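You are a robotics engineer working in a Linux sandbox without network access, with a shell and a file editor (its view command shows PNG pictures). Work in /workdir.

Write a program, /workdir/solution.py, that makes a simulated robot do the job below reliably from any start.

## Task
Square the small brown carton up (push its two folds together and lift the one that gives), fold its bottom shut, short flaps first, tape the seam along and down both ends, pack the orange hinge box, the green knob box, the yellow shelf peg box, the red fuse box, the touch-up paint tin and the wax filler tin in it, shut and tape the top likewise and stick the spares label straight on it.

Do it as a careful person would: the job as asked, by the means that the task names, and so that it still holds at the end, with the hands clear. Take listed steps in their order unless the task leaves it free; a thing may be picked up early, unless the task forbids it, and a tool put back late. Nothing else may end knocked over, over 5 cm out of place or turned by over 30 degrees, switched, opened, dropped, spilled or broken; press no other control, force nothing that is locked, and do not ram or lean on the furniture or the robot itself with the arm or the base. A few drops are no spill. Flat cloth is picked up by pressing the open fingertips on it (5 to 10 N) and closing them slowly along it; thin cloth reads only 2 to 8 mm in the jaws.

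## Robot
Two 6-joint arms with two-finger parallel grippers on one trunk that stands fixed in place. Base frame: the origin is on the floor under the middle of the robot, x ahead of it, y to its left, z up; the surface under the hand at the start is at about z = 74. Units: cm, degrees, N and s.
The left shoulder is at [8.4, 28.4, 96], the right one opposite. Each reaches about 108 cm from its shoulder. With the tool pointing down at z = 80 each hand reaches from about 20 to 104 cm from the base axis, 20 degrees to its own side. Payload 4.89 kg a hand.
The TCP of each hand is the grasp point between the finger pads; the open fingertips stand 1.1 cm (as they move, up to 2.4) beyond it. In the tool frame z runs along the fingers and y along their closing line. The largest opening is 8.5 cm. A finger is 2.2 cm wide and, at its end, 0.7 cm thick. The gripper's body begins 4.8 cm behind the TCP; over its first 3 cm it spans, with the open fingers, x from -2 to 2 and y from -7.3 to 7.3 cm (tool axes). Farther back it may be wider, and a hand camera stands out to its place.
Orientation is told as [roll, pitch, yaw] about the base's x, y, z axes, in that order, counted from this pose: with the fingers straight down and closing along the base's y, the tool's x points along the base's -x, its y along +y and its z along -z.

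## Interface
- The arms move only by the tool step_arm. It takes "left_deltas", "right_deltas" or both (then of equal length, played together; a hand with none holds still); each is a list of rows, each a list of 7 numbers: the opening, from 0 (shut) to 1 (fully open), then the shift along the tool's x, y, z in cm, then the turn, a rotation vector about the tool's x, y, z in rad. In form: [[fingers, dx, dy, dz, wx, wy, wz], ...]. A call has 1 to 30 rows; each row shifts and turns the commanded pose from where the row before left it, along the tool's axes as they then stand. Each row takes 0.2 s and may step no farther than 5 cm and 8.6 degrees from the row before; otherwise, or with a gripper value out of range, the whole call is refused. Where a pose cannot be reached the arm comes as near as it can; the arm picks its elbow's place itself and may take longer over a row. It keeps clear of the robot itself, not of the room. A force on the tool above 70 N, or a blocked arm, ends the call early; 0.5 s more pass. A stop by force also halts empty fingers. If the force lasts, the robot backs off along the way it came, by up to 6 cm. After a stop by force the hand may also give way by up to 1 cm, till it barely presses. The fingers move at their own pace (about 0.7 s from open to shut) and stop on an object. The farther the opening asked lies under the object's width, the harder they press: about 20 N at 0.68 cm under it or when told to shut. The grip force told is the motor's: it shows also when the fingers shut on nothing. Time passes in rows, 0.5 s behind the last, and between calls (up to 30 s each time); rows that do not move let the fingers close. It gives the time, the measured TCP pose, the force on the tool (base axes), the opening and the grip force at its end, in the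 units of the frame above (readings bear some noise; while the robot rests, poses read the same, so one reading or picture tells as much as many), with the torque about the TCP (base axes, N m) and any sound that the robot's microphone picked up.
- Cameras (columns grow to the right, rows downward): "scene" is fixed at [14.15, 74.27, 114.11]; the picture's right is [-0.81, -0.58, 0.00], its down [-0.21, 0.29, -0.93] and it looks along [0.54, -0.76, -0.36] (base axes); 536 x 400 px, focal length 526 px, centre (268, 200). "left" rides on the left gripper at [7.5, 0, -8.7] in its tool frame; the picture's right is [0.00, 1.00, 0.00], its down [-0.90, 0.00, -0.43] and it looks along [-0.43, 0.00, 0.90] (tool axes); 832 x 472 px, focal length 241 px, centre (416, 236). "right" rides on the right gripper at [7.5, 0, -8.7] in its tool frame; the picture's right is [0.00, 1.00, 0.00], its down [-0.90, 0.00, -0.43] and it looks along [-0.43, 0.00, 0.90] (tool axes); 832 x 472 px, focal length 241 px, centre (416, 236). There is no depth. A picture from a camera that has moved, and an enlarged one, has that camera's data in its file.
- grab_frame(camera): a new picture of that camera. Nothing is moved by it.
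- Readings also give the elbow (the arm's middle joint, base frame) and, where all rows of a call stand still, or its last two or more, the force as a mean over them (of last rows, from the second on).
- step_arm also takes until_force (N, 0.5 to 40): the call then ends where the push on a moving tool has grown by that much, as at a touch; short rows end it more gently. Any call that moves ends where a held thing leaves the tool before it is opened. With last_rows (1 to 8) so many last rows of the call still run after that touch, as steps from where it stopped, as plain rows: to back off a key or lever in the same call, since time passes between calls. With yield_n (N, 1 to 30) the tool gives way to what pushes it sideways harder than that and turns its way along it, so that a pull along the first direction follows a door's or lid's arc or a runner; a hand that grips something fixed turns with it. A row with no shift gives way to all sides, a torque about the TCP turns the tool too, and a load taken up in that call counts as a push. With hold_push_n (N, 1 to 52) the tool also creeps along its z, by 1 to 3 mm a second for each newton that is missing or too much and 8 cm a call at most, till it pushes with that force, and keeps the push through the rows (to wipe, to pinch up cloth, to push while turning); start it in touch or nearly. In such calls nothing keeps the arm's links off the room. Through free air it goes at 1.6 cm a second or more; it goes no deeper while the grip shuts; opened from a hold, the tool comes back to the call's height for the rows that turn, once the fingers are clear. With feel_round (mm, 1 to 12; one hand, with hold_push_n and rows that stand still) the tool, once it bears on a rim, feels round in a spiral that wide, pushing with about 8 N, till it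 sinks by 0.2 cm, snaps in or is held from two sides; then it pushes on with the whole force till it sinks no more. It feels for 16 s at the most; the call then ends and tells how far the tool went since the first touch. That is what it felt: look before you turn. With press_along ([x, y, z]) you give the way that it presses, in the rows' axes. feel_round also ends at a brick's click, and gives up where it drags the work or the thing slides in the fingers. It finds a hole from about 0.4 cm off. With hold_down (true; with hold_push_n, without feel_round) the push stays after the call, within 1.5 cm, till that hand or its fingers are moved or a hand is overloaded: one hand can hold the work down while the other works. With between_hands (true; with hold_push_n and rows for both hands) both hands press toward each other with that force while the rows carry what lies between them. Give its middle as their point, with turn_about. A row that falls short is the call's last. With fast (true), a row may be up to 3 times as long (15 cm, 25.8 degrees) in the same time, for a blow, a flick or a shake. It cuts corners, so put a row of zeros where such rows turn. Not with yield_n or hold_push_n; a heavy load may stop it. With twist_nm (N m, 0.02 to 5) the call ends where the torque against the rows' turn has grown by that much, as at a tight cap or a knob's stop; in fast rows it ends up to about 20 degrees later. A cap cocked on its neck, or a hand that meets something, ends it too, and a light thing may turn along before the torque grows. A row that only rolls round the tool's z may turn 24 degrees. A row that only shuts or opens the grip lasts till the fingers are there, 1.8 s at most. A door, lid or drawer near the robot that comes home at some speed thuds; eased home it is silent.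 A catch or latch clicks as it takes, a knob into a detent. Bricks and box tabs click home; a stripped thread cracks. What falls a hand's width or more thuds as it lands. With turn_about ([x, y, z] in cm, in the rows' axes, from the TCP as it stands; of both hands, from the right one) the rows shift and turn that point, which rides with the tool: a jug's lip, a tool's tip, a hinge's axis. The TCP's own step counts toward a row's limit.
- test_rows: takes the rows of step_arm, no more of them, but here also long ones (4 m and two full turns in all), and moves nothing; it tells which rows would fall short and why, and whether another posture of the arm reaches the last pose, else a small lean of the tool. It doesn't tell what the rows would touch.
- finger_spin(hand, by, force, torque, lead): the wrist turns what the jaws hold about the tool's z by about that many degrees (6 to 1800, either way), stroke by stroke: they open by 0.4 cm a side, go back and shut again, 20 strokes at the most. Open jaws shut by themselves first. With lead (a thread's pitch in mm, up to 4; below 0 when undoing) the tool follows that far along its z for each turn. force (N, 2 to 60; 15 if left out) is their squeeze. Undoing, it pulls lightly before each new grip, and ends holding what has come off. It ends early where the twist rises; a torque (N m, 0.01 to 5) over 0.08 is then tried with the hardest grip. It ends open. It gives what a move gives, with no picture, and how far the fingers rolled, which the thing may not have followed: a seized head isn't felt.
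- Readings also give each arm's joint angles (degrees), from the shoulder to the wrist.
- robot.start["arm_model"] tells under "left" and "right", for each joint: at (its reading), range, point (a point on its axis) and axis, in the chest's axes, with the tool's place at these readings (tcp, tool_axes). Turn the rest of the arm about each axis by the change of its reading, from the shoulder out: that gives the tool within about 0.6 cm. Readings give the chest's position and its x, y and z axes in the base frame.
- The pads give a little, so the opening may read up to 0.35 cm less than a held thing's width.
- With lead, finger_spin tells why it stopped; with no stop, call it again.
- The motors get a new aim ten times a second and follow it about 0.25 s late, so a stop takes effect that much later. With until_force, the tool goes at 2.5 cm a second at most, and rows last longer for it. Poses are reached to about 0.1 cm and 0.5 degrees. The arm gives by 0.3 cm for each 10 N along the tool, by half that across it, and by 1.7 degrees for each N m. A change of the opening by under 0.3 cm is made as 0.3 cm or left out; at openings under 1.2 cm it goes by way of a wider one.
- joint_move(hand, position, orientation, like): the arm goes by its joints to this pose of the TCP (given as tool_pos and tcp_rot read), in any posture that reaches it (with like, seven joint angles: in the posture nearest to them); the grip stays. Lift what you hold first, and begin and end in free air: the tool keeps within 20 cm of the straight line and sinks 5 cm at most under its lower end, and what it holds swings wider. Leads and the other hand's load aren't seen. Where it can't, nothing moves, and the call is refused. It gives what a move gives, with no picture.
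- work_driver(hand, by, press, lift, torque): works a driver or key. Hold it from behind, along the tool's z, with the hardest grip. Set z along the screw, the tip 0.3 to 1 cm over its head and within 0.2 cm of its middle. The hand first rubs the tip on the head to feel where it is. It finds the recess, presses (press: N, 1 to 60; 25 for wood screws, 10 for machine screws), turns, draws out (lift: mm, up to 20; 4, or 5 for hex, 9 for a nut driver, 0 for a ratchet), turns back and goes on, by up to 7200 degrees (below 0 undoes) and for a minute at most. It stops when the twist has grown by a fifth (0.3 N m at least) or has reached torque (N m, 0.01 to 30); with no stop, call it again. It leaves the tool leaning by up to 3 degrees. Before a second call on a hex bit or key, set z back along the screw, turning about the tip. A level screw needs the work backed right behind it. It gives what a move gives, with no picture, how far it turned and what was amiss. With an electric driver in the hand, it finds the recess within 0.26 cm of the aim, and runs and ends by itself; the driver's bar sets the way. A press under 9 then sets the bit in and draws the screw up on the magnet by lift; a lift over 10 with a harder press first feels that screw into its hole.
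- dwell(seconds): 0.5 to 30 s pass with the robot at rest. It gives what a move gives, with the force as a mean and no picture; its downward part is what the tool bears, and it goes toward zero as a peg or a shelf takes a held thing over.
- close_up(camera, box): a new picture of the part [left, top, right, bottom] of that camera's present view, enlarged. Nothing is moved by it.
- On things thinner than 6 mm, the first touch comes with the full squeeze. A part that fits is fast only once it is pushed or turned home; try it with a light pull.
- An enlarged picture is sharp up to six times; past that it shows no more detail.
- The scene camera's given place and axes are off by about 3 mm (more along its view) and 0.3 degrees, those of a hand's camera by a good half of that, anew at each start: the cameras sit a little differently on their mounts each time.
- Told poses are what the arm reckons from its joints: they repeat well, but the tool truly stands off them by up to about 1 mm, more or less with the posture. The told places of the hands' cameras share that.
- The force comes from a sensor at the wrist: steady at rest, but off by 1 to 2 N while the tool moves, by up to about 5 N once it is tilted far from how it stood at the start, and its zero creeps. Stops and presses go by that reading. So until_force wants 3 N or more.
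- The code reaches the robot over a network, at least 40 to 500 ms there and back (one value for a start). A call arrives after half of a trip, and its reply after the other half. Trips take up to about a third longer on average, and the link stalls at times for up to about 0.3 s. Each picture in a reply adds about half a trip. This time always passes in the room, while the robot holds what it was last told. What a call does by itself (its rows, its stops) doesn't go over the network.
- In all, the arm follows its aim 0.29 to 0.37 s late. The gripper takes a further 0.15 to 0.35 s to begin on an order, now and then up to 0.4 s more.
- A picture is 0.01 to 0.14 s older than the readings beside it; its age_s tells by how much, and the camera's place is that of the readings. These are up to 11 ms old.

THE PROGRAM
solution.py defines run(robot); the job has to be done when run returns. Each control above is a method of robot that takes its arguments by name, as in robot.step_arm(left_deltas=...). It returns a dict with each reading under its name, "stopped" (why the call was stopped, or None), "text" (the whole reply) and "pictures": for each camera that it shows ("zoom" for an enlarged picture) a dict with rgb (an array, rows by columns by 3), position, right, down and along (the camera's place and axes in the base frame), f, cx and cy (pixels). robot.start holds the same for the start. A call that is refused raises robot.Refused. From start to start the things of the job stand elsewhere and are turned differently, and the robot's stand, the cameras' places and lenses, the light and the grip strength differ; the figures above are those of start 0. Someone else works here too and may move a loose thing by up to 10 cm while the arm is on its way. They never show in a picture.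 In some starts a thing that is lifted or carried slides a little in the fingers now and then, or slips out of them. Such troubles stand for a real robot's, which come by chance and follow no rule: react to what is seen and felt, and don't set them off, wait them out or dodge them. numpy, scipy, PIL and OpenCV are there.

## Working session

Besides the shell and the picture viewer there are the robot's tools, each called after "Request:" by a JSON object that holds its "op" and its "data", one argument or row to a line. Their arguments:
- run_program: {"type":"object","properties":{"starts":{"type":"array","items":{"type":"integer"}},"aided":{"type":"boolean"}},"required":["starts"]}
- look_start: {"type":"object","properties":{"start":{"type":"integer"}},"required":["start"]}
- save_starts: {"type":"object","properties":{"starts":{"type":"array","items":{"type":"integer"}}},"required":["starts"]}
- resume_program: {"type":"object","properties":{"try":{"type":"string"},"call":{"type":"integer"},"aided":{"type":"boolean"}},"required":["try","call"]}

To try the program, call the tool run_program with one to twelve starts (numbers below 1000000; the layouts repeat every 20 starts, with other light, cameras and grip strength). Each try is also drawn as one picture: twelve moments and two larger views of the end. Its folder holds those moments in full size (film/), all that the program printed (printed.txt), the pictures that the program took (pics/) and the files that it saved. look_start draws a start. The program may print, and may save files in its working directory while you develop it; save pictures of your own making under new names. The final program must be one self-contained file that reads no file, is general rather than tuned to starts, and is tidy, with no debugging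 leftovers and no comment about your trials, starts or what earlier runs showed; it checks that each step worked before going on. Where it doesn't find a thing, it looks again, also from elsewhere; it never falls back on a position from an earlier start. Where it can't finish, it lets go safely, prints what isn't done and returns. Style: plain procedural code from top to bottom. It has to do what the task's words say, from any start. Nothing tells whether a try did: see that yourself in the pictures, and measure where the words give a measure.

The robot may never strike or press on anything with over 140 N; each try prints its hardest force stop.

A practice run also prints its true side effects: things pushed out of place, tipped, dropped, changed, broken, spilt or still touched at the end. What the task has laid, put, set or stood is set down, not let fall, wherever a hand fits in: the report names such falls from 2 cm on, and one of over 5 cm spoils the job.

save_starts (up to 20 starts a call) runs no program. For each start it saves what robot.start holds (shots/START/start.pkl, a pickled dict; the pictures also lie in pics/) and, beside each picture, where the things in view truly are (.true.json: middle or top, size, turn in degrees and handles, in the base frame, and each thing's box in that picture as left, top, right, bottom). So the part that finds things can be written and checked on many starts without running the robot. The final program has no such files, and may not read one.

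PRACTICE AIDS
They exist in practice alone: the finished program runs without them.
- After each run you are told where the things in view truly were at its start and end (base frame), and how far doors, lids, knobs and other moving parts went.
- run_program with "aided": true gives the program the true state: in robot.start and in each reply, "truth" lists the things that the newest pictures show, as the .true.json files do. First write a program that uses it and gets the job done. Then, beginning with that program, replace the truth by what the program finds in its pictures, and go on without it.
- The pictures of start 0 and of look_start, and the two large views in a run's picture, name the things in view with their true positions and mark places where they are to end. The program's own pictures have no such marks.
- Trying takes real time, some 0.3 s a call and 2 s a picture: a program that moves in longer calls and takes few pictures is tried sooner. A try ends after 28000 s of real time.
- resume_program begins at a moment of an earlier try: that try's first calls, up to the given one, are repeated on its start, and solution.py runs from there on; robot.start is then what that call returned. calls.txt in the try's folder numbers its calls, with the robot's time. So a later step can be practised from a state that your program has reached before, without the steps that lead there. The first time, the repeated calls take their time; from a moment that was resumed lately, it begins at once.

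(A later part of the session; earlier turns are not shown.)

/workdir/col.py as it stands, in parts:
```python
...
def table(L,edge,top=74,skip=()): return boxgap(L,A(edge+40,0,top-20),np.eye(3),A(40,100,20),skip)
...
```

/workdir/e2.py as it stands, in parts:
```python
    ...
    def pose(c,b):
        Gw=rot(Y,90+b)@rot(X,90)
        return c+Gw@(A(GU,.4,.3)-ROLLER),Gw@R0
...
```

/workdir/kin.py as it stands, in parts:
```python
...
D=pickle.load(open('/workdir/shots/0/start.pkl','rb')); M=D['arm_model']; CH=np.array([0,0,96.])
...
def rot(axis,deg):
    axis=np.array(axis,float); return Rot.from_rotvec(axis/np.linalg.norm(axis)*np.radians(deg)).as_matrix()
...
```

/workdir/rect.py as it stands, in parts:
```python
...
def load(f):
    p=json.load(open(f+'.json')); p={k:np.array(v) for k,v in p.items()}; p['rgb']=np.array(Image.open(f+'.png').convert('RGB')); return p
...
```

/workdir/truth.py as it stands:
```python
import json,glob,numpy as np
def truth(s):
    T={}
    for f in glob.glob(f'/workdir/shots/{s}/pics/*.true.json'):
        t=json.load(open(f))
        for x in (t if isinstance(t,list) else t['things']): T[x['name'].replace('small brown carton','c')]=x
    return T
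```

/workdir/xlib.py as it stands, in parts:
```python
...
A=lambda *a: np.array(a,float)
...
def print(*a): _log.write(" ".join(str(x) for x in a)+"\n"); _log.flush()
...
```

View /workdir/v/a.png

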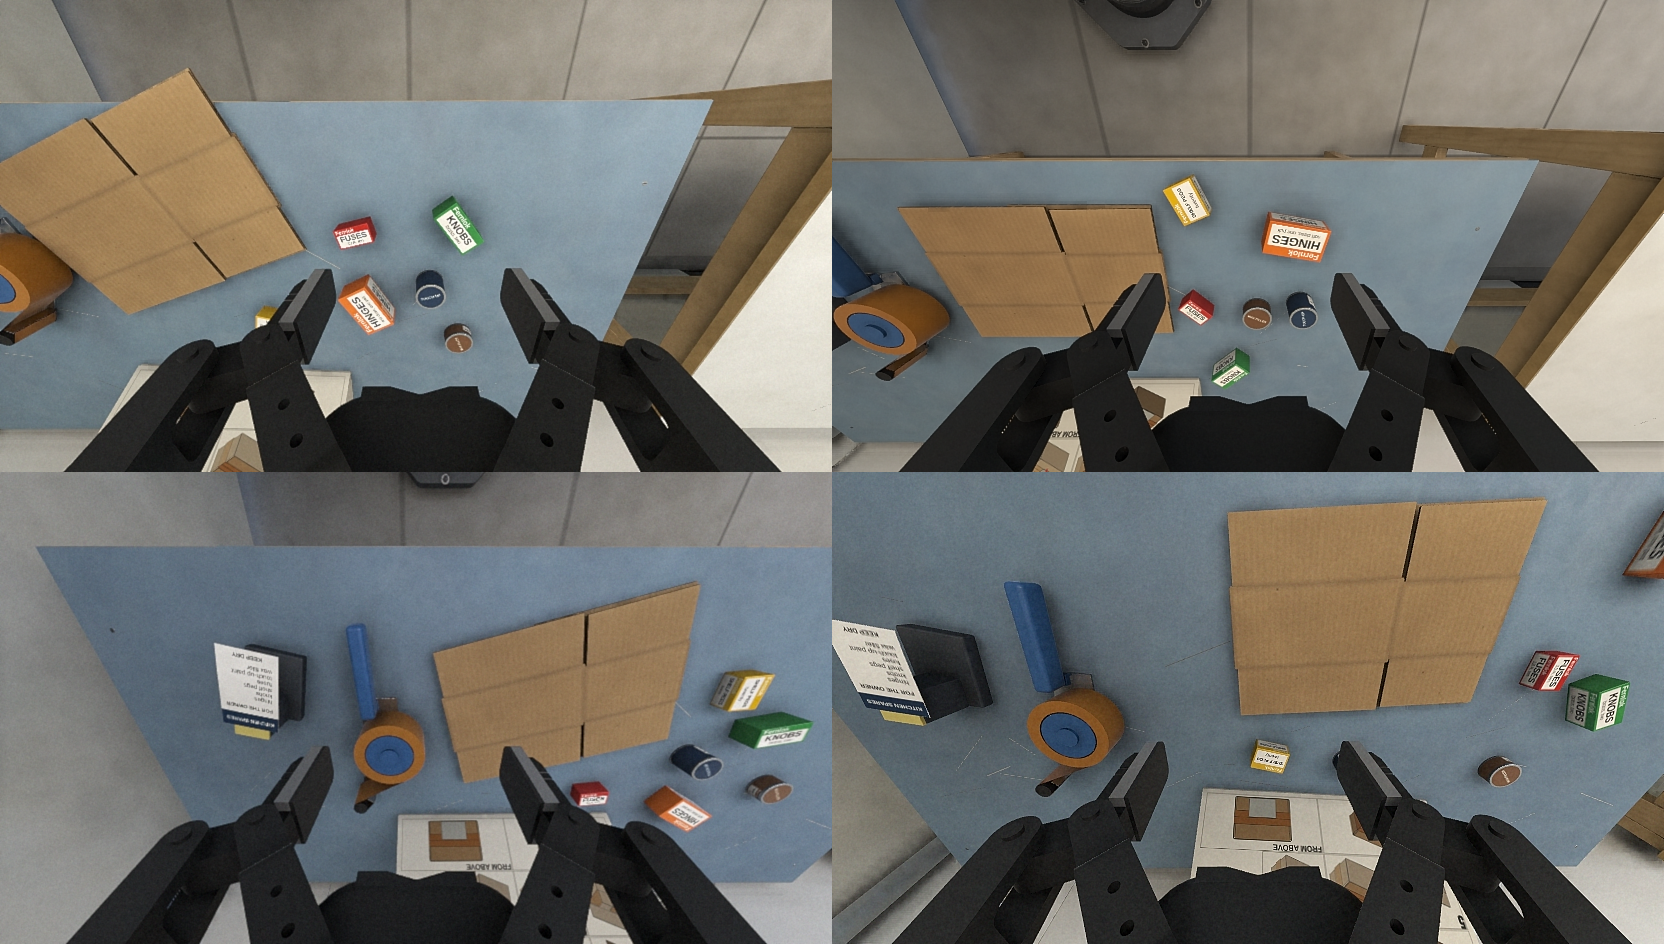

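Request:
{"op": "save_starts", "data": {
  "starts": [20,21,22,23,24,25,26,27,28,29,30,31,32,33,34,35,36,37,38,39]
}}

```text
shots/20: start.pkl, pics/000_scene.true.json, pics/000_right.true.json, pics/000_left.true.json
shots/21: start.pkl, pics/000_scene.true.json, pics/000_right.true.json, pics/000_left.true.json
shots/22: start.pkl, pics/000_scene.true.json, pics/000_right.true.json, pics/000_left.true.json
shots/23: start.pkl, pics/000_scene.true.json, pics/000_right.true.json, pics/000_left.true.json
shots/24: start.pkl, pics/000_scene.true.json, pics/000_right.true.json, pics/000_left.true.json
shots/25: start.pkl, pics/000_scene.true.json, pics/000_right.true.json, pics/000_left.true.json
shots/26: start.pkl, pics/000_scene.true.json, pics/000_right.true.json, pics/000_left.true.json
shots/27: start.pkl, pics/000_scene.true.json, pics/000_right.true.json, pics/000_left.true.json
shots/28: start.pkl, pics/000_scene.true.json, pics/000_right.true.json, pics/000_left.true.json
shots/29: start.pkl, pics/000_scene.true.json, pics/000_right.true.json, pics/000_left.true.json
shots/30: start.pkl, pics/000_scene.true.json, pics/000_right.true.json, pics/000_left.true.json
shots/31: start.pkl, pics/000_scene.true.json, pics/000_right.true.json, pics/000_left.true.json
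shots/32: start.pkl, pics/000_scene.true.json, pics/000_right.true.json, pics/000_left.true.json
shots/33: start.pkl, pics/000_scene.true.json, pics/000_right.true.json, pics/000_left.true.json
shots/34: start.pkl, pics/000_scene.true.json, pics/000_right.true.json, pics/000_left.true.json
shots/35: start.pkl, pics/000_scene.true.json, pics/000_right.true.json, pics/000_left.true.json
shots/36: start.pkl, pics/000_scene.true.json, pics/000_right.true.json, pics/000_left.true.json
shots/37: start.pkl, pics/000_scene.true.json, pics/000_right.true.json, pics/000_left.true.json
shots/38: start.pkl, pics/000_scene.true.json, pics/000_right.true.json, pics/000_left.true.json
shots/39: start.pkl, pics/000_scene.true.json, pics/000_right.true.json, pics/000_left.true.json
```

Request:
{"op": "save_starts", "data": {
  "starts": [40,41,42,43,44,45,46,47,48,49,50,51,52,53,54,55,56,57,58,59]
}}

```text
shots/40: start.pkl, pics/000_scene.true.json, pics/000_right.true.json, pics/000_left.true.json
shots/41: start.pkl, pics/000_scene.true.json, pics/000_right.true.json, pics/000_left.true.json
shots/42: start.pkl, pics/000_scene.true.json, pics/000_right.true.json, pics/000_left.true.json
shots/43: start.pkl, pics/000_scene.true.json, pics/000_right.true.json, pics/000_left.true.json
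shots/44: start.pkl, pics/000_scene.true.json, pics/000_right.true.json, pics/000_left.true.json
shots/45: start.pkl, pics/000_scene.true.json, pics/000_right.true.json, pics/000_left.true.json
shots/46: start.pkl, pics/000_scene.true.json, pics/000_right.true.json, pics/000_left.true.json
shots/47: start.pkl, pics/000_scene.true.json, pics/000_right.true.json, pics/000_left.true.json
shots/48: start.pkl, pics/000_scene.true.json, pics/000_right.true.json, pics/000_left.true.json
shots/49: start.pkl, pics/000_scene.true.json, pics/000_right.true.json, pics/000_left.true.json
shots/50: start.pkl, pics/000_scene.true.json, pics/000_right.true.json, pics/000_left.true.json
shots/51: start.pkl, pics/000_scene.true.json, pics/000_right.true.json, pics/000_left.true.json
shots/52: start.pkl, pics/000_scene.true.json, pics/000_right.true.json, pics/000_left.true.json
shots/53: start.pkl, pics/000_scene.true.json, pics/000_right.true.json, pics/000_left.true.json
shots/54: start.pkl, pics/000_scene.true.json, pics/000_right.true.json, pics/000_left.true.json
shots/55: start.pkl, pics/000_scene.true.json, pics/000_right.true.json, pics/000_left.true.json
shots/56: start.pkl, pics/000_scene.true.json, pics/000_right.true.json, pics/000_left.true.json
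shots/57: start.pkl, pics/000_scene.true.json, pics/000_right.true.json, pics/000_left.true.json
shots/58: start.pkl, pics/000_scene.true.json, pics/000_right.true.json, pics/000_left.true.json
shots/59: start.pkl, pics/000_scene.true.json, pics/000_right.true.json, pics/000_left.true.json
```

```bash
cd /workdir && cat > cstat.py <<'E'
import pickle,cv2,numpy as np
from truth import truth
from kin import rot,A,Z
import matplotlib; matplotlib.use('Agg'); import matplotlib.pyplot as plt
def proj(p,P):
    d=np.array(P)-p['position']; z=d@p['along']
    return np.stack([p['cx']+p['f']*(d@p['right'])/z,p['cy']+p['f']*(d@p['down'])/z],-1)
E
python3 -c "import matplotlib" 2>&1; python3 - <<'E'
import pickle,cv2,numpy as np,sys
sys.path.insert(0,'/workdir')
from truth import truth
from kin import rot,A,Z
np.set_printoptions(precision=2,suppress=True,linewidth=200)
def proj(p,P):
    d=np.array(P)-p['position']; z=d@p['along']
    return np.stack([p['cx']+p['f']*(d@p['right'])/z,p['cy']+p['f']*(d@p['down'])/z],-1)
St={}
for s in range(60):
    T=truth(s); D=pickle.load(open(f'/workdir/shots/{s}/start.pkl','rb'))['pictures']
    for c in('left','right'):
        p=D[c]; im=p['rgb'].astype('f4')+4; L=np.log(im); f=np.dstack([L[...,0]-L[...,1],L[...,2]-L[...,1],L[...,1]])
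        blue=(f[...,1]-f[...,0]>.2)&(f[...,2]>np.log(70)); blue[275:]=0
        if blue.sum()<5000: continue
        t=np.median(f[blue],0); St.setdefault('table',[]).append(t); f=f-t
        def put(n,P):
            u=proj(p,P).astype(int)
            if (u[:,0]<5).any() or (u[:,0]>825).any() or (u[:,1]<3).any() or (u[:,1]>265).any(): return
            St.setdefault(n,[]).append(np.median(f[u[:,1],u[:,0]],0))
        for n in['orange hinge box','green knob box','yellow shelf peg box','red fuse box']:
            if n not in T: continue
            o=T[n]; R=rot(Z,o['yaw']); sz=np.array(o['size'])/2
            P=np.array([o['centre']+R@(sz*A(a,b,1)) for a in np.linspace(-.9,.9,12) for b in np.linspace(-.9,.9,12)]); u=proj(p,P).astype(int)
            if (u[:,0]<5).any() or (u[:,0]>825).any() or (u[:,1]<3).any() or (u[:,1]>265).any(): continue
            v=f[u[:,1],u[:,0]]; k=np.argsort(v[:,1]-np.abs(v[:,0]-.2)); St.setdefault(n,[]).append(np.median(v[k[:15]],0)); St.setdefault('white',[]).append(np.median(v[np.argsort(-v[:,2])[:20]],0))
        for n in['touch-up paint tin','wax filler tin']:
            if n in T: o=T[n]; put(n,np.array([o['centre']+A(1.4*np.cos(a),1.4*np.sin(a),o['size'][2]/2) for a in np.arange(0,6.28,.3)]))
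        o=T['c']; put('card',np.array([o['centre']+A(a,b,.5) for a in(-3,0,3) for b in(-5,0,5)]))
        if 'blue tape gun' in T:
            o=T['blue tape gun']; R=rot(Z,o['yaw']); H=np.array(o['handles'][0])
            put('handle',np.array([H+R@A(a,.4,1.4) for a in range(-4,5)])); put('roll',np.array([H+R@A(13+4.7*np.cos(a),3+4.7*np.sin(a),2.5) for a in np.arange(0,6.28,.3)])); put('hub',np.array([H+R@A(13+2.6*np.cos(a),3+2.6*np.sin(a),2.5) for a in np.arange(0,6.28,.3)]))
for n,v in St.items():
    v=np.array(v); print(f'{n:22}',len(v),np.median(v,0),np.percentile(v,3,0),np.percentile(v,97,0))
for s in(0,20,40,7,27,47): T=truth(s); print(s,T['c']['centre'],T['c']['yaw'],T.get('spares label',{}).get('centre'),T.get('label dispenser'))
E
```

```text
Traceback (most recent call last):
  File "<string>", line 1, in <module>
    import matplotlib
ModuleNotFoundError: No module named 'matplotlib'
table                  90 [-0.14  0.09  4.83] [-0.2   0.06  4.62] [-0.13  0.13  5.02]
green knob box         18 [-0.56 -0.69  0.05] [-0.63 -0.76 -0.27] [-0.39 -0.54  0.2 ]
white                  113 [ 0.16 -0.13  0.64] [ 0.13 -0.17  0.5 ] [ 0.2  -0.08  0.81]
yellow shelf peg box   33 [ 0.36 -1.42  0.26] [ 0.32 -1.9  -0.31] [ 0.38 -0.93  0.51]
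red fuse box           26 [ 1.18 -0.19 -0.71] [ 0.54 -0.34 -1.22] [ 1.46 -0.14  0.06]
wax filler tin         26 [ 0.51 -0.47 -0.49] [ 0.43 -0.51 -0.6 ] [ 0.53 -0.33 -0.22]
card                   44 [ 0.36 -0.44 -0.05] [ 0.35 -0.46 -0.16] [ 0.38 -0.43  0.1 ]
handle                 27 [-0.28  0.28 -0.33] [-0.32  0.26 -0.53] [-0.23  0.29 -0.23]
orange hinge box       36 [ 0.78 -1.01 -0.08] [ 0.6  -1.19 -0.22] [ 0.81 -0.68  0.11]
touch-up paint tin     14 [-0.23  0.23 -0.76] [-0.36  0.19 -0.97] [-0.11  0.29 -0.58]
roll                   1 [ 0.53 -0.73 -0.33] [ 0.53 -0.73 -0.33] [ 0.53 -0.73 -0.33]
hub                    3 [-0.29  0.27 -0.41] [-0.3   0.25 -0.53] [-0.27  0.3  -0.37]
0 [63.5, 0.2, 74.2] -90.0 [69.3, -49.5, 81.5] None
20 [63.5, 0.2, 74.2] -90.0 [69.2, -49.5, 81.5] None
40 [63.5, 0.2, 74.2] -90.0 [69.2, -49.5, 81.5] None
7 [61.6, 15.7, 74.2] -87.0 [66.3, -49.1, 81.5] None
27 [61.6, 15.7, 74.2] -87.0 [66.3, -49.1, 81.5] None
47 [61.6, 15.7, 74.2] -87.0 [66.3, -49.1, 81.5] None
```

```bash
mkdir -p /workdir/src && cd /workdir && rm -f cstat.py && cat > src/a_core.py <<'E'
"""Set up a flat carton, close and tape its bottom, pack it, close and tape its top and label it.

Lengths are in cm, angles in degrees. A pose is (position, 3x3 orientation) in the base frame.
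A place is (x, y, heading). In the carton's own frame, y runs along the seam and x across it.
"""
import cv2
import numpy as np
from scipy.spatial.transform import Rotation

X, Y, Z = np.eye(3)
DOWN = np.diag([-1.0, 1.0, -1.0])      # fingers down, closing along y, camera toward the robot
HANDS = ("left", "right")
SIDE = {"left": 1, "right": -1}
TABLE = 74.0

S = {}                                 # the robot, its last reply, the commanded poses, what was found


class Failed(Exception):
    """A step that could not be made to work."""


# ---------------------------------------------------------------- geometry

def vec(*a):
    return np.array(a, float)


def unit(v):
    return np.asarray(v, float) / np.linalg.norm(v)


def rot(axis, angle):
    return Rotation.from_rotvec(unit(axis) * np.radians(angle)).as_matrix()


def sin(angle):
    return np.sin(np.radians(angle))


def cos(angle):
    return np.cos(np.radians(angle))


def wrap(angle, period=360):
    return (angle + period / 2) % period - period / 2


def world(place, points):
    """Points given in the frame of a place on the table (z above the table), in the base frame."""
    return np.asarray(points, float) @ rot(Z, place[2]).T + vec(place[0], place[1], TABLE)


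def block(xs, ys, zs):
    return np.array([(x, y, z) for x in xs for y in ys for z in zs], float)


def drum(x, y, radius, zs):
    return np.array([(x + radius * cos(a), y + radius * sin(a), z) for a in range(0, 360, 12) for z in zs])


def leaning(out, lean, up=Z):
    """Fingers along -up, the hand leaning toward `out`, the camera on that side."""
    z = -(up * cos(lean) + out * sin(lean))
    x = unit(out - z * (z @ out))
    return np.column_stack([x, np.cross(z, x), z])


def moved(pose, shift):
    return pose[0] + shift, pose[1]


def between(a, b, n):
    turn = Rotation.from_matrix(a[1].T @ b[1]).as_rotvec()
    return [(a[0] + (b[0] - a[0]) * k / n, a[1] @ Rotation.from_rotvec(turn * k / n).as_matrix())
            for k in range(1, n + 1)]


def steps(a, b, length, angle):
    turn = np.degrees(Rotation.from_matrix(a[1].T @ b[1]).magnitude())
    return max(1, int(np.ceil(max(np.linalg.norm(b[0] - a[0]) / length, turn / angle) - 1e-6)))


# ---------------------------------------------------------------- motion

def measured(hand):
    reply = S["reply"]
    turn = Rotation.from_euler("xyz", reply[hand + "_tcp_rot"], degrees=True).as_matrix()
    return np.array(reply[hand + "_tool_pos"], float), turn @ DOWN


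def width(hand):
    return S["reply"][hand + "_width"]


def tare(*hands):
    for hand in hands:
        S["zero", hand] = np.array(S["reply"][hand + "_force"], float)


def force(hand):
    return np.array(S["reply"][hand + "_force"], float) - S["zero", hand]


def begin(robot):
    S.clear()
    S.update(robot=robot, reply=robot.start)
    for hand in HANDS:
        S[hand] = measured(hand)
        S["opening", hand] = min(8.5, width(hand))
    tare(*HANDS)


def play(left=None, right=None, **options):
    """Take the hands through lists of poses, together. Tells why the robot stopped, if it did."""
    paths = {hand: list(path) for hand, path in zip(HANDS, (left, right)) if path is not None}
    fine = {hand: [] for hand in paths}
    for i in range(max(map(len, paths.values()))):
        legs = {hand: (fine[hand][-1] if i else S[hand], path[min(i, len(path) - 1)]) for hand, path in paths.items()}
        n = max(steps(a, b, 4.8, 8.4) for a, b in legs.values())
        for hand, (a, b) in legs.items():
            fine[hand] += between(a, b, n)
    for first in range(0, len(fine[hand]), 30):
        rows = {}
        for hand, path in fine.items():
            rows[hand + "_deltas"] = []
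            for p, R in path[first:first + 30]:
                p0, R0 = S[hand]
                row = np.r_[S["opening", hand] / 8.5, R0.T @ (p - p0), Rotation.from_matrix(R0.T @ R).as_rotvec()]
                rows[hand + "_deltas"].append(row.tolist())
                S[hand] = p, R
        S["reply"] = S["robot"].step_arm(**rows, **options)
        if S["reply"]["stopped"]:
            for hand in paths:
                S[hand] = measured(hand)
            return S["reply"]["stopped"]
    return None


def go(left=None, right=None, speed=4.0, turn=8.0, **options):
    """Straight moves to poses, at so many cm and degrees a row."""
    goals = {hand: pose for hand, pose in zip(HANDS, (left, right)) if pose is not None}
    n = max(steps(S[hand], pose, speed, turn) for hand, pose in goals.items())
    return play(**{hand: between(S[hand], pose, n) for hand, pose in goals.items()}, **options)


def travel(left=None, right=None, speed=4.0, turn=8.0):
    """Straight moves that have to arrive."""
    goals = {hand: pose for hand, pose in zip(HANDS, (left, right)) if pose is not None}
    for attempt in range(3):
        stop = go(**goals, speed=speed, turn=turn)
        off = [hand for hand, pose in goals.items() if np.linalg.norm(measured(hand)[0] - pose[0]) > 0.8]
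        if not stop and not off:
            return
        if stop and "left the tool" not in stop:
            break
        for hand in off:
            S[hand] = measured(hand)
    raise Failed(f"a hand did not get to its place ({stop or 'out of reach'})")


def set_opening(**openings):
    """The openings, in cm, that the next rows ask for."""
    for hand, opening in openings.items():
        S["opening", hand] = float(np.clip(opening, 0, 8.5))


def grip(hand, opening):
    set_opening(**{hand: opening})
    return play(**{hand: [S[hand]]})


def raise_hands(z, hands=HANDS):
    goals = {hand: moved(S[hand], Z * (z - S[hand][0][2])) for hand in hands if S[hand][0][2] < z - 0.1}
    if goals:
        travel(**goals)

E
cat > src/b_see.py <<'E'

# ---------------------------------------------------------------- pictures

CAMERA = vec(7.5, 0, -8.7)             # in the tool frame
CAMERA_AXES = np.column_stack([vec(0, 1, 0), vec(-0.9024, 0, -0.431), vec(-0.431, 0, 0.9024)])
FINGER_ROW = 268                       # below this row the fingers come into the picture

# Colours as log(red / green), log(blue / green), less those of the table.
CARD = (0.36, -0.44)
ROLL = (0.55, -0.75)
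BLUE = (-0.28, 0.28)
GREY = (0.16, -0.13)

# Things to pack: length, width and height, whether round, and colour.
ITEMS = {
    "orange hinge box": ((8.5, 5.0, 3.6), False, (0.80, -1.05)),
    "green knob box": ((7.0, 3.6, 3.6), False, (-0.58, -0.70)),
    "yellow shelf peg box": ((5.5, 4.0, 2.6), False, (0.36, -1.45)),
    "red fuse box": ((5.0, 3.0, 2.8), False, (1.25, -0.17)),
    "touch-up paint tin": ((4.6, 4.6, 4.0), True, (-0.28, 0.26)),
    "wax filler tin": ((5.0, 5.0, 2.4), True, (0.52, -0.47)),
}


def project(picture, points):
    d = np.asarray(points, float) - picture["position"]
    depth = np.maximum(d @ picture["along"], 1e-3)
    return np.stack([picture["cx"] + picture["f"] * (d @ picture["right"]) / depth,
                     picture["cy"] + picture["f"] * (d @ picture["down"]) / depth], -1)


def sample(image, pixels):
    pixels = np.clip(pixels - 0.5, -1e4, 1e4).astype(np.float32)
    return cv2.remap(image, pixels[..., 0], pixels[..., 1], cv2.INTER_LINEAR, borderValue=0)


def develop(picture, hand, opening):
    """Adds the colours relative to the table, and which pixels the gripper leaves free."""
    light = np.log(cv2.GaussianBlur(picture["rgb"].astype(np.float32), (0, 0), 0.8) + 4)
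    colour = np.dstack([light[..., 0] - light[..., 1], light[..., 2] - light[..., 1], light[..., 1]])
    rows, columns = np.indices(colour.shape[:2])
    across, down = (columns - picture["cx"]) / picture["f"], (rows - picture["cy"]) / picture["f"]
    picture["free"] = ((down < (FINGER_ROW - 236) / 241) | (down < 0.58) & (np.abs(across) < 0.041 * opening - 0.03))
    if ("table colour", hand) not in S:
        bluish = (colour[..., 1] - colour[..., 0] > 0.14) & (colour[..., 2] > 4) & picture["free"]
        S["table colour", hand] = np.median(colour[bluish], 0)
    picture["colour"] = colour - S["table colour", hand]
    return picture


def photo(hand, points=None):
    """A picture from a hand; with points, enlarged to the part that shows them."""
    box = None
    if points is not None:
        p, R = measured(hand)
        right, down, along = (R @ CAMERA_AXES).T
        view = dict(position=p + R @ CAMERA, right=right, down=down, along=along, f=241.3, cx=416, cy=236)
        pixels = project(view, points)
        low, high = np.maximum(pixels.min(0), 0), np.minimum(pixels.max(0), (832, 472))
        if (high - low).min() > 20:
            box = [int(v) for v in (*low, *high)]
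    if box:
        picture = S["robot"].close_up(camera=hand, box=box)["pictures"]["zoom"]
    else:
        picture = S["robot"].grab_frame(camera=hand)["pictures"][hand]
    return develop(dict(picture), hand, width(hand))


def like(picture, colour, tolerance):
    """1 where the picture has that colour, down to 0 at the tolerance."""
    off = np.hypot(picture["colour"][..., 0] - colour[0], picture["colour"][..., 1] - colour[1])
    return np.clip(2 - 2 * off / tolerance, 0, 1).astype(np.float32)


def ramp(values, low, high):
    return np.clip((values - low) / (high - low), 0, 1).astype(np.float32)


def not_table(picture):
    return ramp(np.hypot(picture["colour"][..., 0], picture["colour"][..., 1]), 0.06, 0.17)


def brown(picture):
    a, b = picture["colour"][..., 0], picture["colour"][..., 1]
    return ramp(a - b, 0.3, 0.65) * ramp(a, 0.65, 0.5) * ramp(-b, 0.85, 0.65) * ramp(a, 0.1, 0.2)


def item_colour(picture, name):
    colour = ITEMS[name][2]
    own = like(picture, colour, 0.18 if "wax" in name else 0.45 * np.hypot(*colour) + 0.08)
    return own * ramp(picture["colour"][..., 2], -0.1, -0.35) if ITEMS[name][1] else own


GRID = 0.25                            # cell of the plans of the table
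PLAN_X, PLAN_Y = np.arange(35, 118, GRID), np.arange(-72, 78, GRID)


def plan(picture, image, height):
    """An image drawn on a level plane that high above the table; rows are x, columns y."""
    x, y = np.meshgrid(PLAN_X, PLAN_Y, indexing="ij")
    pixels = project(picture, np.dstack([x, y, np.full_like(x, TABLE + height)]))
    return sample(image * picture["free"].astype(np.float32), pixels)


def cells(points):
    """Base-frame points as (column, row) of a plan."""
    points = np.asarray(points)
    return np.stack([points[..., 1] - PLAN_Y[0], points[..., 0] - PLAN_X[0]], -1) / GRID


def mean_over(layer, size, is_round, heading):
    """The mean of a plan over a disc or turned rectangle around each cell."""
    n = int(np.hypot(*size[:2]) / 2 / GRID) + 1
    x, y = np.mgrid[-n:n + 1, -n:n + 1] * GRID
    along, across = x * cos(heading) + y * sin(heading), y * cos(heading) - x * sin(heading)
    mask = np.hypot(x, y) <= size[0] / 2 if is_round else (abs(along) <= size[0] / 2) & (abs(across) <= size[1] / 2)
    return cv2.filter2D(layer, -1, mask.astype(np.float32) / mask.sum(), borderType=cv2.BORDER_CONSTANT)


def match(layer, size, is_round, headings, weight=1.0, rim=0.8):
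    """Where a shape of that size best fills a plan with nothing around it: (score, place)."""
    best = (-np.inf, None)
    wider = (size[0] + 2 * rim, size[1] + 2 * rim)
    ratio = size[0] * size[1] / (wider[0] * wider[1])
    for heading in headings:
        inside = mean_over(layer, size, is_round, heading)
        around = (mean_over(layer, wider, is_round, heading) - ratio * inside) / (1 - ratio)
        score = (inside - 0.7 * around) * weight
        i, j = np.unravel_index(score.argmax(), score.shape)
        if score[i, j] > best[0]:
            best = (score[i, j], vec(PLAN_X[i], PLAN_Y[j], heading))
    return best


def fit(picture, parts, place, reaches=(1.5, 0.8, 0.5, 0.4), turns=True):
    """Moves a place until the outlines of convex parts, (corners, image), lie on their images' edges.

    Returns the place and the share of the visible outline that has an edge under it."""
    place, share = np.array(place, float), 0.0
    for reach in reaches:
        slopes, misses, weights = [], [], []
        for corners, image in parts:
            points = world(place, corners)
            pixels = project(picture, points)
            scale = picture["f"] / np.linalg.norm(points.mean(0) - picture["position"])
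            hull = cv2.convexHull(pixels.astype(np.float32), returnPoints=False)[:, 0]
            spots, normals = [], []
            for i, j in zip(hull, np.roll(hull, -1)):
                n = int(np.linalg.norm(pixels[j] - pixels[i]) / (0.3 * scale) + 0.5)
                if n:
                    along = unit(pixels[j] - pixels[i])
                    spots += [points[i] + (points[j] - points[i]) * (k + 0.5) / n for k in range(n)]
                    normals += [(along[1], -along[0])] * n
            spots, normals = np.array(spots), np.array(normals)
            at = project(picture, spots)
            offsets = np.arange(-reach - 0.3, reach + 0.31, 0.03)
            probes = at[:, None] + normals[:, None] * offsets[None, :, None] * scale
            seen = sample(picture["free"].astype(np.float32), probes).min(1) > 0.99
            sums = np.cumsum(sample(image, probes), 1)
            drop = (2 * sums[:, 10:-10] - sums[:, :-20] - sums[:, 20:]) / 10
            best = (drop * (1 - 0.25 * (offsets[10:-10] / reach) ** 2)).argmax(1)
            motions = (X, Y, np.cross(Z, spots - vec(place[0], place[1], 0)) * np.radians(1) * turns)
            slope = [((project(picture, spots + 0.01 * m) - at) * normals).sum(1) * 100 / scale for m in motions]
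            slopes.append(np.transpose(slope)[seen])
            misses.append(offsets[10:-10][best][seen] + 0.015)
            weights.append(ramp(drop[np.arange(len(best)), best], 0.15, 0.45)[seen])
        slopes, misses, weights = map(np.concatenate, (slopes, misses, weights))
        if weights.sum() < 8:
            return place, 0.0
        change = np.zeros(3)
        for spread in (reach, reach / 2, reach / 4, reach / 4):
            w = weights / (1 + ((misses - slopes @ change) / spread) ** 2) ** 2
            change = np.linalg.solve(slopes.T @ (slopes * w[:, None]) + np.diag([0.3, 0.3, 0.002]), slopes.T @ (w * misses))
        place += change
        share = (weights * (np.abs(misses - slopes @ change) < 0.25)).mean()
    return place, share


def item_corners(name):
    size, is_round, _ = ITEMS[name]
    if is_round:
        return drum(0, 0, size[0] / 2, (0, size[2]))
    return block((-size[0] / 2, size[0] / 2), (-size[1] / 2, size[1] / 2), (0, size[2]))


def see_item(picture, name, where=1.0):
    """The place of an item, or None; `where` is a plan of the cells that it may lie in."""
    size, is_round, _ = ITEMS[name]
    own = item_colour(picture, name)
    body = np.maximum(own, like(picture, GREY, 0.2) * ramp(picture["colour"][..., 2], 0.1, 0.4))
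    tinted = ramp(mean_over(plan(picture, own, size[2]), (size[1] + 1, size[1] + 1), True, 0), 0.03, 0.15)
    score, place = match(plan(picture, body, size[2]), size, is_round, [0] if is_round else range(0, 180, 10), tinted * where)
    if score < 0.3:
        return None
    place, share = fit(picture, [(item_corners(name), not_table(picture))], place, (1.0, 0.6, 0.4, 0.4), not is_round)
    return place if share > 0.5 else None


# The flat carton about its middle: its folds lie at y = +-17.75, its flaps' ends at x = +-12.45.
FLAT = np.vstack([block((-12.45, 12.45), (17.6,), (0, 0.7)), block((-12.45, 12.45), (-17.4,), (0, 1.1)),
                  block((-5, 5), (17.75, -17.75), (0.35, 0.8))])


def see_flat(picture):
    card = brown(picture)
    score, place = match(plan(picture, card, 0.6), (24.9, 35.5), False, range(-60, 61, 4))
    if score < 0.45:
        return None
    place, share = fit(picture, [(FLAT, card)], place)
    return place if share > 0.5 else None


# The gun about the middle of its handle, its nose along x.
GUN_ROLL = vec(13.0, 3.0, 0)
GUN_HANDLE = block((-6, 6), (-0.6, 1.4), (1.4, 4.4))


def see_gun(picture):
    roll, blue = like(picture, ROLL, 0.26), like(picture, BLUE, 0.3)
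    hub = ramp(mean_over(plan(picture, blue, 5.4), (6, 6), True, 0), 0.3, 0.8)
    score, centre = match(plan(picture, np.maximum(roll, blue), 5.4), (11, 11), True, [0], hub)
    if score < 0.35:
        return None
    handles = plan(picture, blue, 3.5)
    places = [np.r_[centre[:2] - (rot(Z, a) @ GUN_ROLL)[:2], a] for a in range(-90, 90, 2)]
    line = block(np.arange(-5, 6), (0, 0.8), (0,))
    place = max(places, key=lambda p: sample(handles, cells(world(p, line))[None] + 0.5).sum())
    parts = [(drum(*GUN_ROLL[:2], 5.5, (0.4, 5.4)), like(picture, ROLL, 0.5)), (GUN_HANDLE, blue)]
    place, share = fit(picture, parts, place, (1.0, 0.6, 0.4, 0.4))
    return place if share > 0.45 else None


# The label about its middle, its free end toward -x. Its far end bears a dark band.
LABEL = (10.5, 7.0)
LABEL_BAND = 2.1
DISPENSER = 7.5


def see_label(picture, height=DISPENSER, headings=range(-70, 71, 7), where=1.0):
    white = like(picture, GREY, 0.25) * ramp(picture["colour"][..., 2], 0.05, 0.35)
    ink = np.ones((3, 3), np.uint8)
    layer = cv2.morphologyEx(plan(picture, white, height), cv2.MORPH_CLOSE, ink)
    score, place = match(layer, (LABEL[0] - LABEL_BAND, LABEL[1]), False, headings, where)
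    if score < 0.5:
        return None
    place[:2] += (rot(Z, place[2]) @ X)[:2] * LABEL_BAND / 2
    paper = block((-LABEL[0] / 2, LABEL[0] / 2 - LABEL_BAND), (-LABEL[1] / 2, LABEL[1] / 2), (height,))
    place, share = fit(picture, [(paper, white)], place, (0.8, 0.5, 0.4))
    return place if share > 0.5 else None

E
cat > vt.py <<'E'
import pickle,sys,time
exec(open('/workdir/src/a_core.py').read()+open('/workdir/src/b_see.py').read())
from truth import truth
np.set_printoptions(precision=2,suppress=True,linewidth=200)
E={};miss={};wrong=[]
def vis(p,P):
    u=project(p,P); return sample(p['free'].astype('f4'),u[None]).min()>.99
for s in range(int(sys.argv[1]),int(sys.argv[2])):
    T=truth(s); D=pickle.load(open(f'/workdir/shots/{s}/start.pkl','rb'))['pictures']; S.clear()
    for c in HANDS:
        p=develop(dict(D[c]),c,8.5); jobs=[]
        for n in ITEMS:
            if n in T: o=T[n]; jobs.append((n,vec(*o['centre'][:2],o['yaw']),item_corners(n),lambda n=n:see_item(p,n),1e-9 if ITEMS[n][1] else 180))
        o=T['c']; h=o['yaw']+90; jobs.append(('flat',np.r_[(np.array(o['centre'])+rot(Z,h)@vec(0,-7.25,0))[:2],h],FLAT*.75,lambda:see_flat(p),360))
        if 'blue tape gun' in T: o=T['blue tape gun']; jobs.append(('gun',vec(*o['handles'][0][:2],o['yaw']),np.vstack([GUN_HANDLE,drum(13,3,4,(5,))]),lambda:see_gun(p),360))
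        if 'spares label' in T: o=T['spares label']; jobs.append(('label',vec(*o['centre'][:2],o['yaw']+90),block((-5,5),(-3.5,3.5),(7.5,)),lambda:see_label(p),360))
        for n,tp,C,f,per in jobs:
            r=f(); v=vis(p,world(tp,C))
            if r is None:
                if v: miss.setdefault(n,[]).append(f'{s}{c[0]}')
                continue
            e=r-tp; e[2]=wrap(e[2],per); e[:2]=(rot(Z,-tp[2])@np.r_[e[:2],0])[:2] if n in('flat','gun','label') else e[:2]
            if np.hypot(*e[:2])>1 or abs(e[2])>10: wrong.append((n[:6],f'{s}{c[0]}',v,e.round(1).tolist()))
            elif v: E.setdefault(n,[]).append(e)
for n,e in E.items(): e=np.array(e); print(f'{n:22}',len(e),'mean',e.mean(0),'sd',e.std(0),'max',np.abs(e).max(0),'miss',miss.get(n))
print(len(wrong),wrong[:25])
E
time python3 vt.py 0 20
```

```text
green knob box         7 mean [ 0.12  0.04 -0.28] sd [0.21 0.23 2.28] max [0.48 0.33 4.37] miss ['0r', '1l', '2l', '4l', '5l', '7r', '8l', '10l', '14l', '15l', '16l']
red fuse box           7 mean [-0.17  0.06  0.63] sd [0.17 0.19 2.02] max [0.52 0.37 3.26] miss ['0r', '1r', '3r', '5l', '9l', '18r', '19l']
wax filler tin         15 mean [ 0.02  0.06 -0.  ] sd [0.19 0.27 0.  ] max [0.41 0.78 0.  ] miss ['2l', '3l', '4l', '6l', '7l', '13l', '16l']
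orange hinge box       7 mean [-0.25 -0.16  0.4 ] sd [0.19 0.11 0.97] max [0.51 0.29 2.55] miss ['0l', '1r', '3l', '4r', '5l', '7l', '8l', '9r', '10l', '10r', '11l', '11r', '12l', '13l', '16r', '17r', '18r', '19l', '19r']
flat                   12 mean [ 0.06 -0.08 -0.21] sd [0.11 0.3  0.5 ] max [0.23 0.68 1.24] miss None
gun                    5 mean [ 0.32 -0.34 -0.94] sd [0.16 0.08 0.34] max [0.64 0.44 1.51] miss None
touch-up paint tin     1 mean [ 0.1  -0.37 -0.  ] sd [0. 0. 0.] max [0.1  0.37 0.  ] miss ['0l', '2l', '4l', '6r', '9l', '13l', '13r', '14l', '15l', '16l', '16r']
yellow shelf peg box   6 mean [-0.1   0.05  1.11] sd [0.17 0.11 5.45] max [0.32 0.24 7.51] miss ['0l', '0r', '3l', '4l', '4r', '8l', '9r', '10l', '10r', '12l', '16r', '17l', '18l', '18r']
label                  1 mean [-0.11 -0.07 -0.69] sd [0. 0. 0.] max [0.11 0.07 0.69] miss None
8 [('yellow', '1l', np.False_, [-30.9, 26.6, -10.6]), ('label', '4r', np.False_, [14.8, 40.4, -89.6]), ('red fu', '6l', np.False_, [-0.3, 0.0, 19.2]), ('label', '8r', np.False_, [2.2, 35.1, 17.7]), ('label', '10l', np.False_, [15.0, 70.8, -14.3]), ('yellow', '15l', np.False_, [-0.6, 1.3, -89.8]), ('label', '15r', np.False_, [27.8, 29.1, -15.0]), ('label', '16r', np.False_, [-1.3, 46.9, 35.5])]
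real	1m19.112s
user	1m19.225s
sys	0m0.251s
```

```bash
cd /workdir && cat > vd.py <<'E'
import pickle,sys
exec(open('/workdir/src/a_core.py').read()+open('/workdir/src/b_see.py').read())
from truth import truth
rows=[]
for s,c in[(2,'left'),(4,'left'),(0,'left')]:
    T=truth(s); D=pickle.load(open(f'/workdir/shots/{s}/start.pkl','rb'))['pictures']; S.clear(); p=develop(dict(D[c]),c,8.5)
    ims=[[],[],[]]
    for n in ITEMS:
        o=T[n]; tp=vec(*o['centre'][:2],o['yaw']); u=project(p,world(tp,item_corners(n))); m=u.mean(0)
        M=np.float32([[3,0,100-3*m[0]+1.5],[0,3,100-3*m[1]+1.5]]); w=lambda im:cv2.warpAffine(im,M,(200,200),flags=cv2.INTER_CUBIC)
        a=w(p['rgb']); cv2.polylines(a,[cv2.convexHull(((u-m)*3+100.5).astype('i4'))],True,(255,0,255),1)
        g=lambda x:np.dstack([np.clip(w(x)*255,0,255).astype('u1')]*3)
        b=np.dstack([g(item_colour(p,n))[...,0],g(like(p,GREY,.2)*ramp(p['colour'][...,2],.1,.4))[...,0],g(not_table(p))[...,0]])
        ims[0].append(a); ims[1].append(b)
    rows+=[np.hstack(i) for i in ims[:2]]
cv2.imwrite('v/a.png',np.vstack(rows)[...,::-1])
E
python3 vd.py
```

```text
(no output)
```

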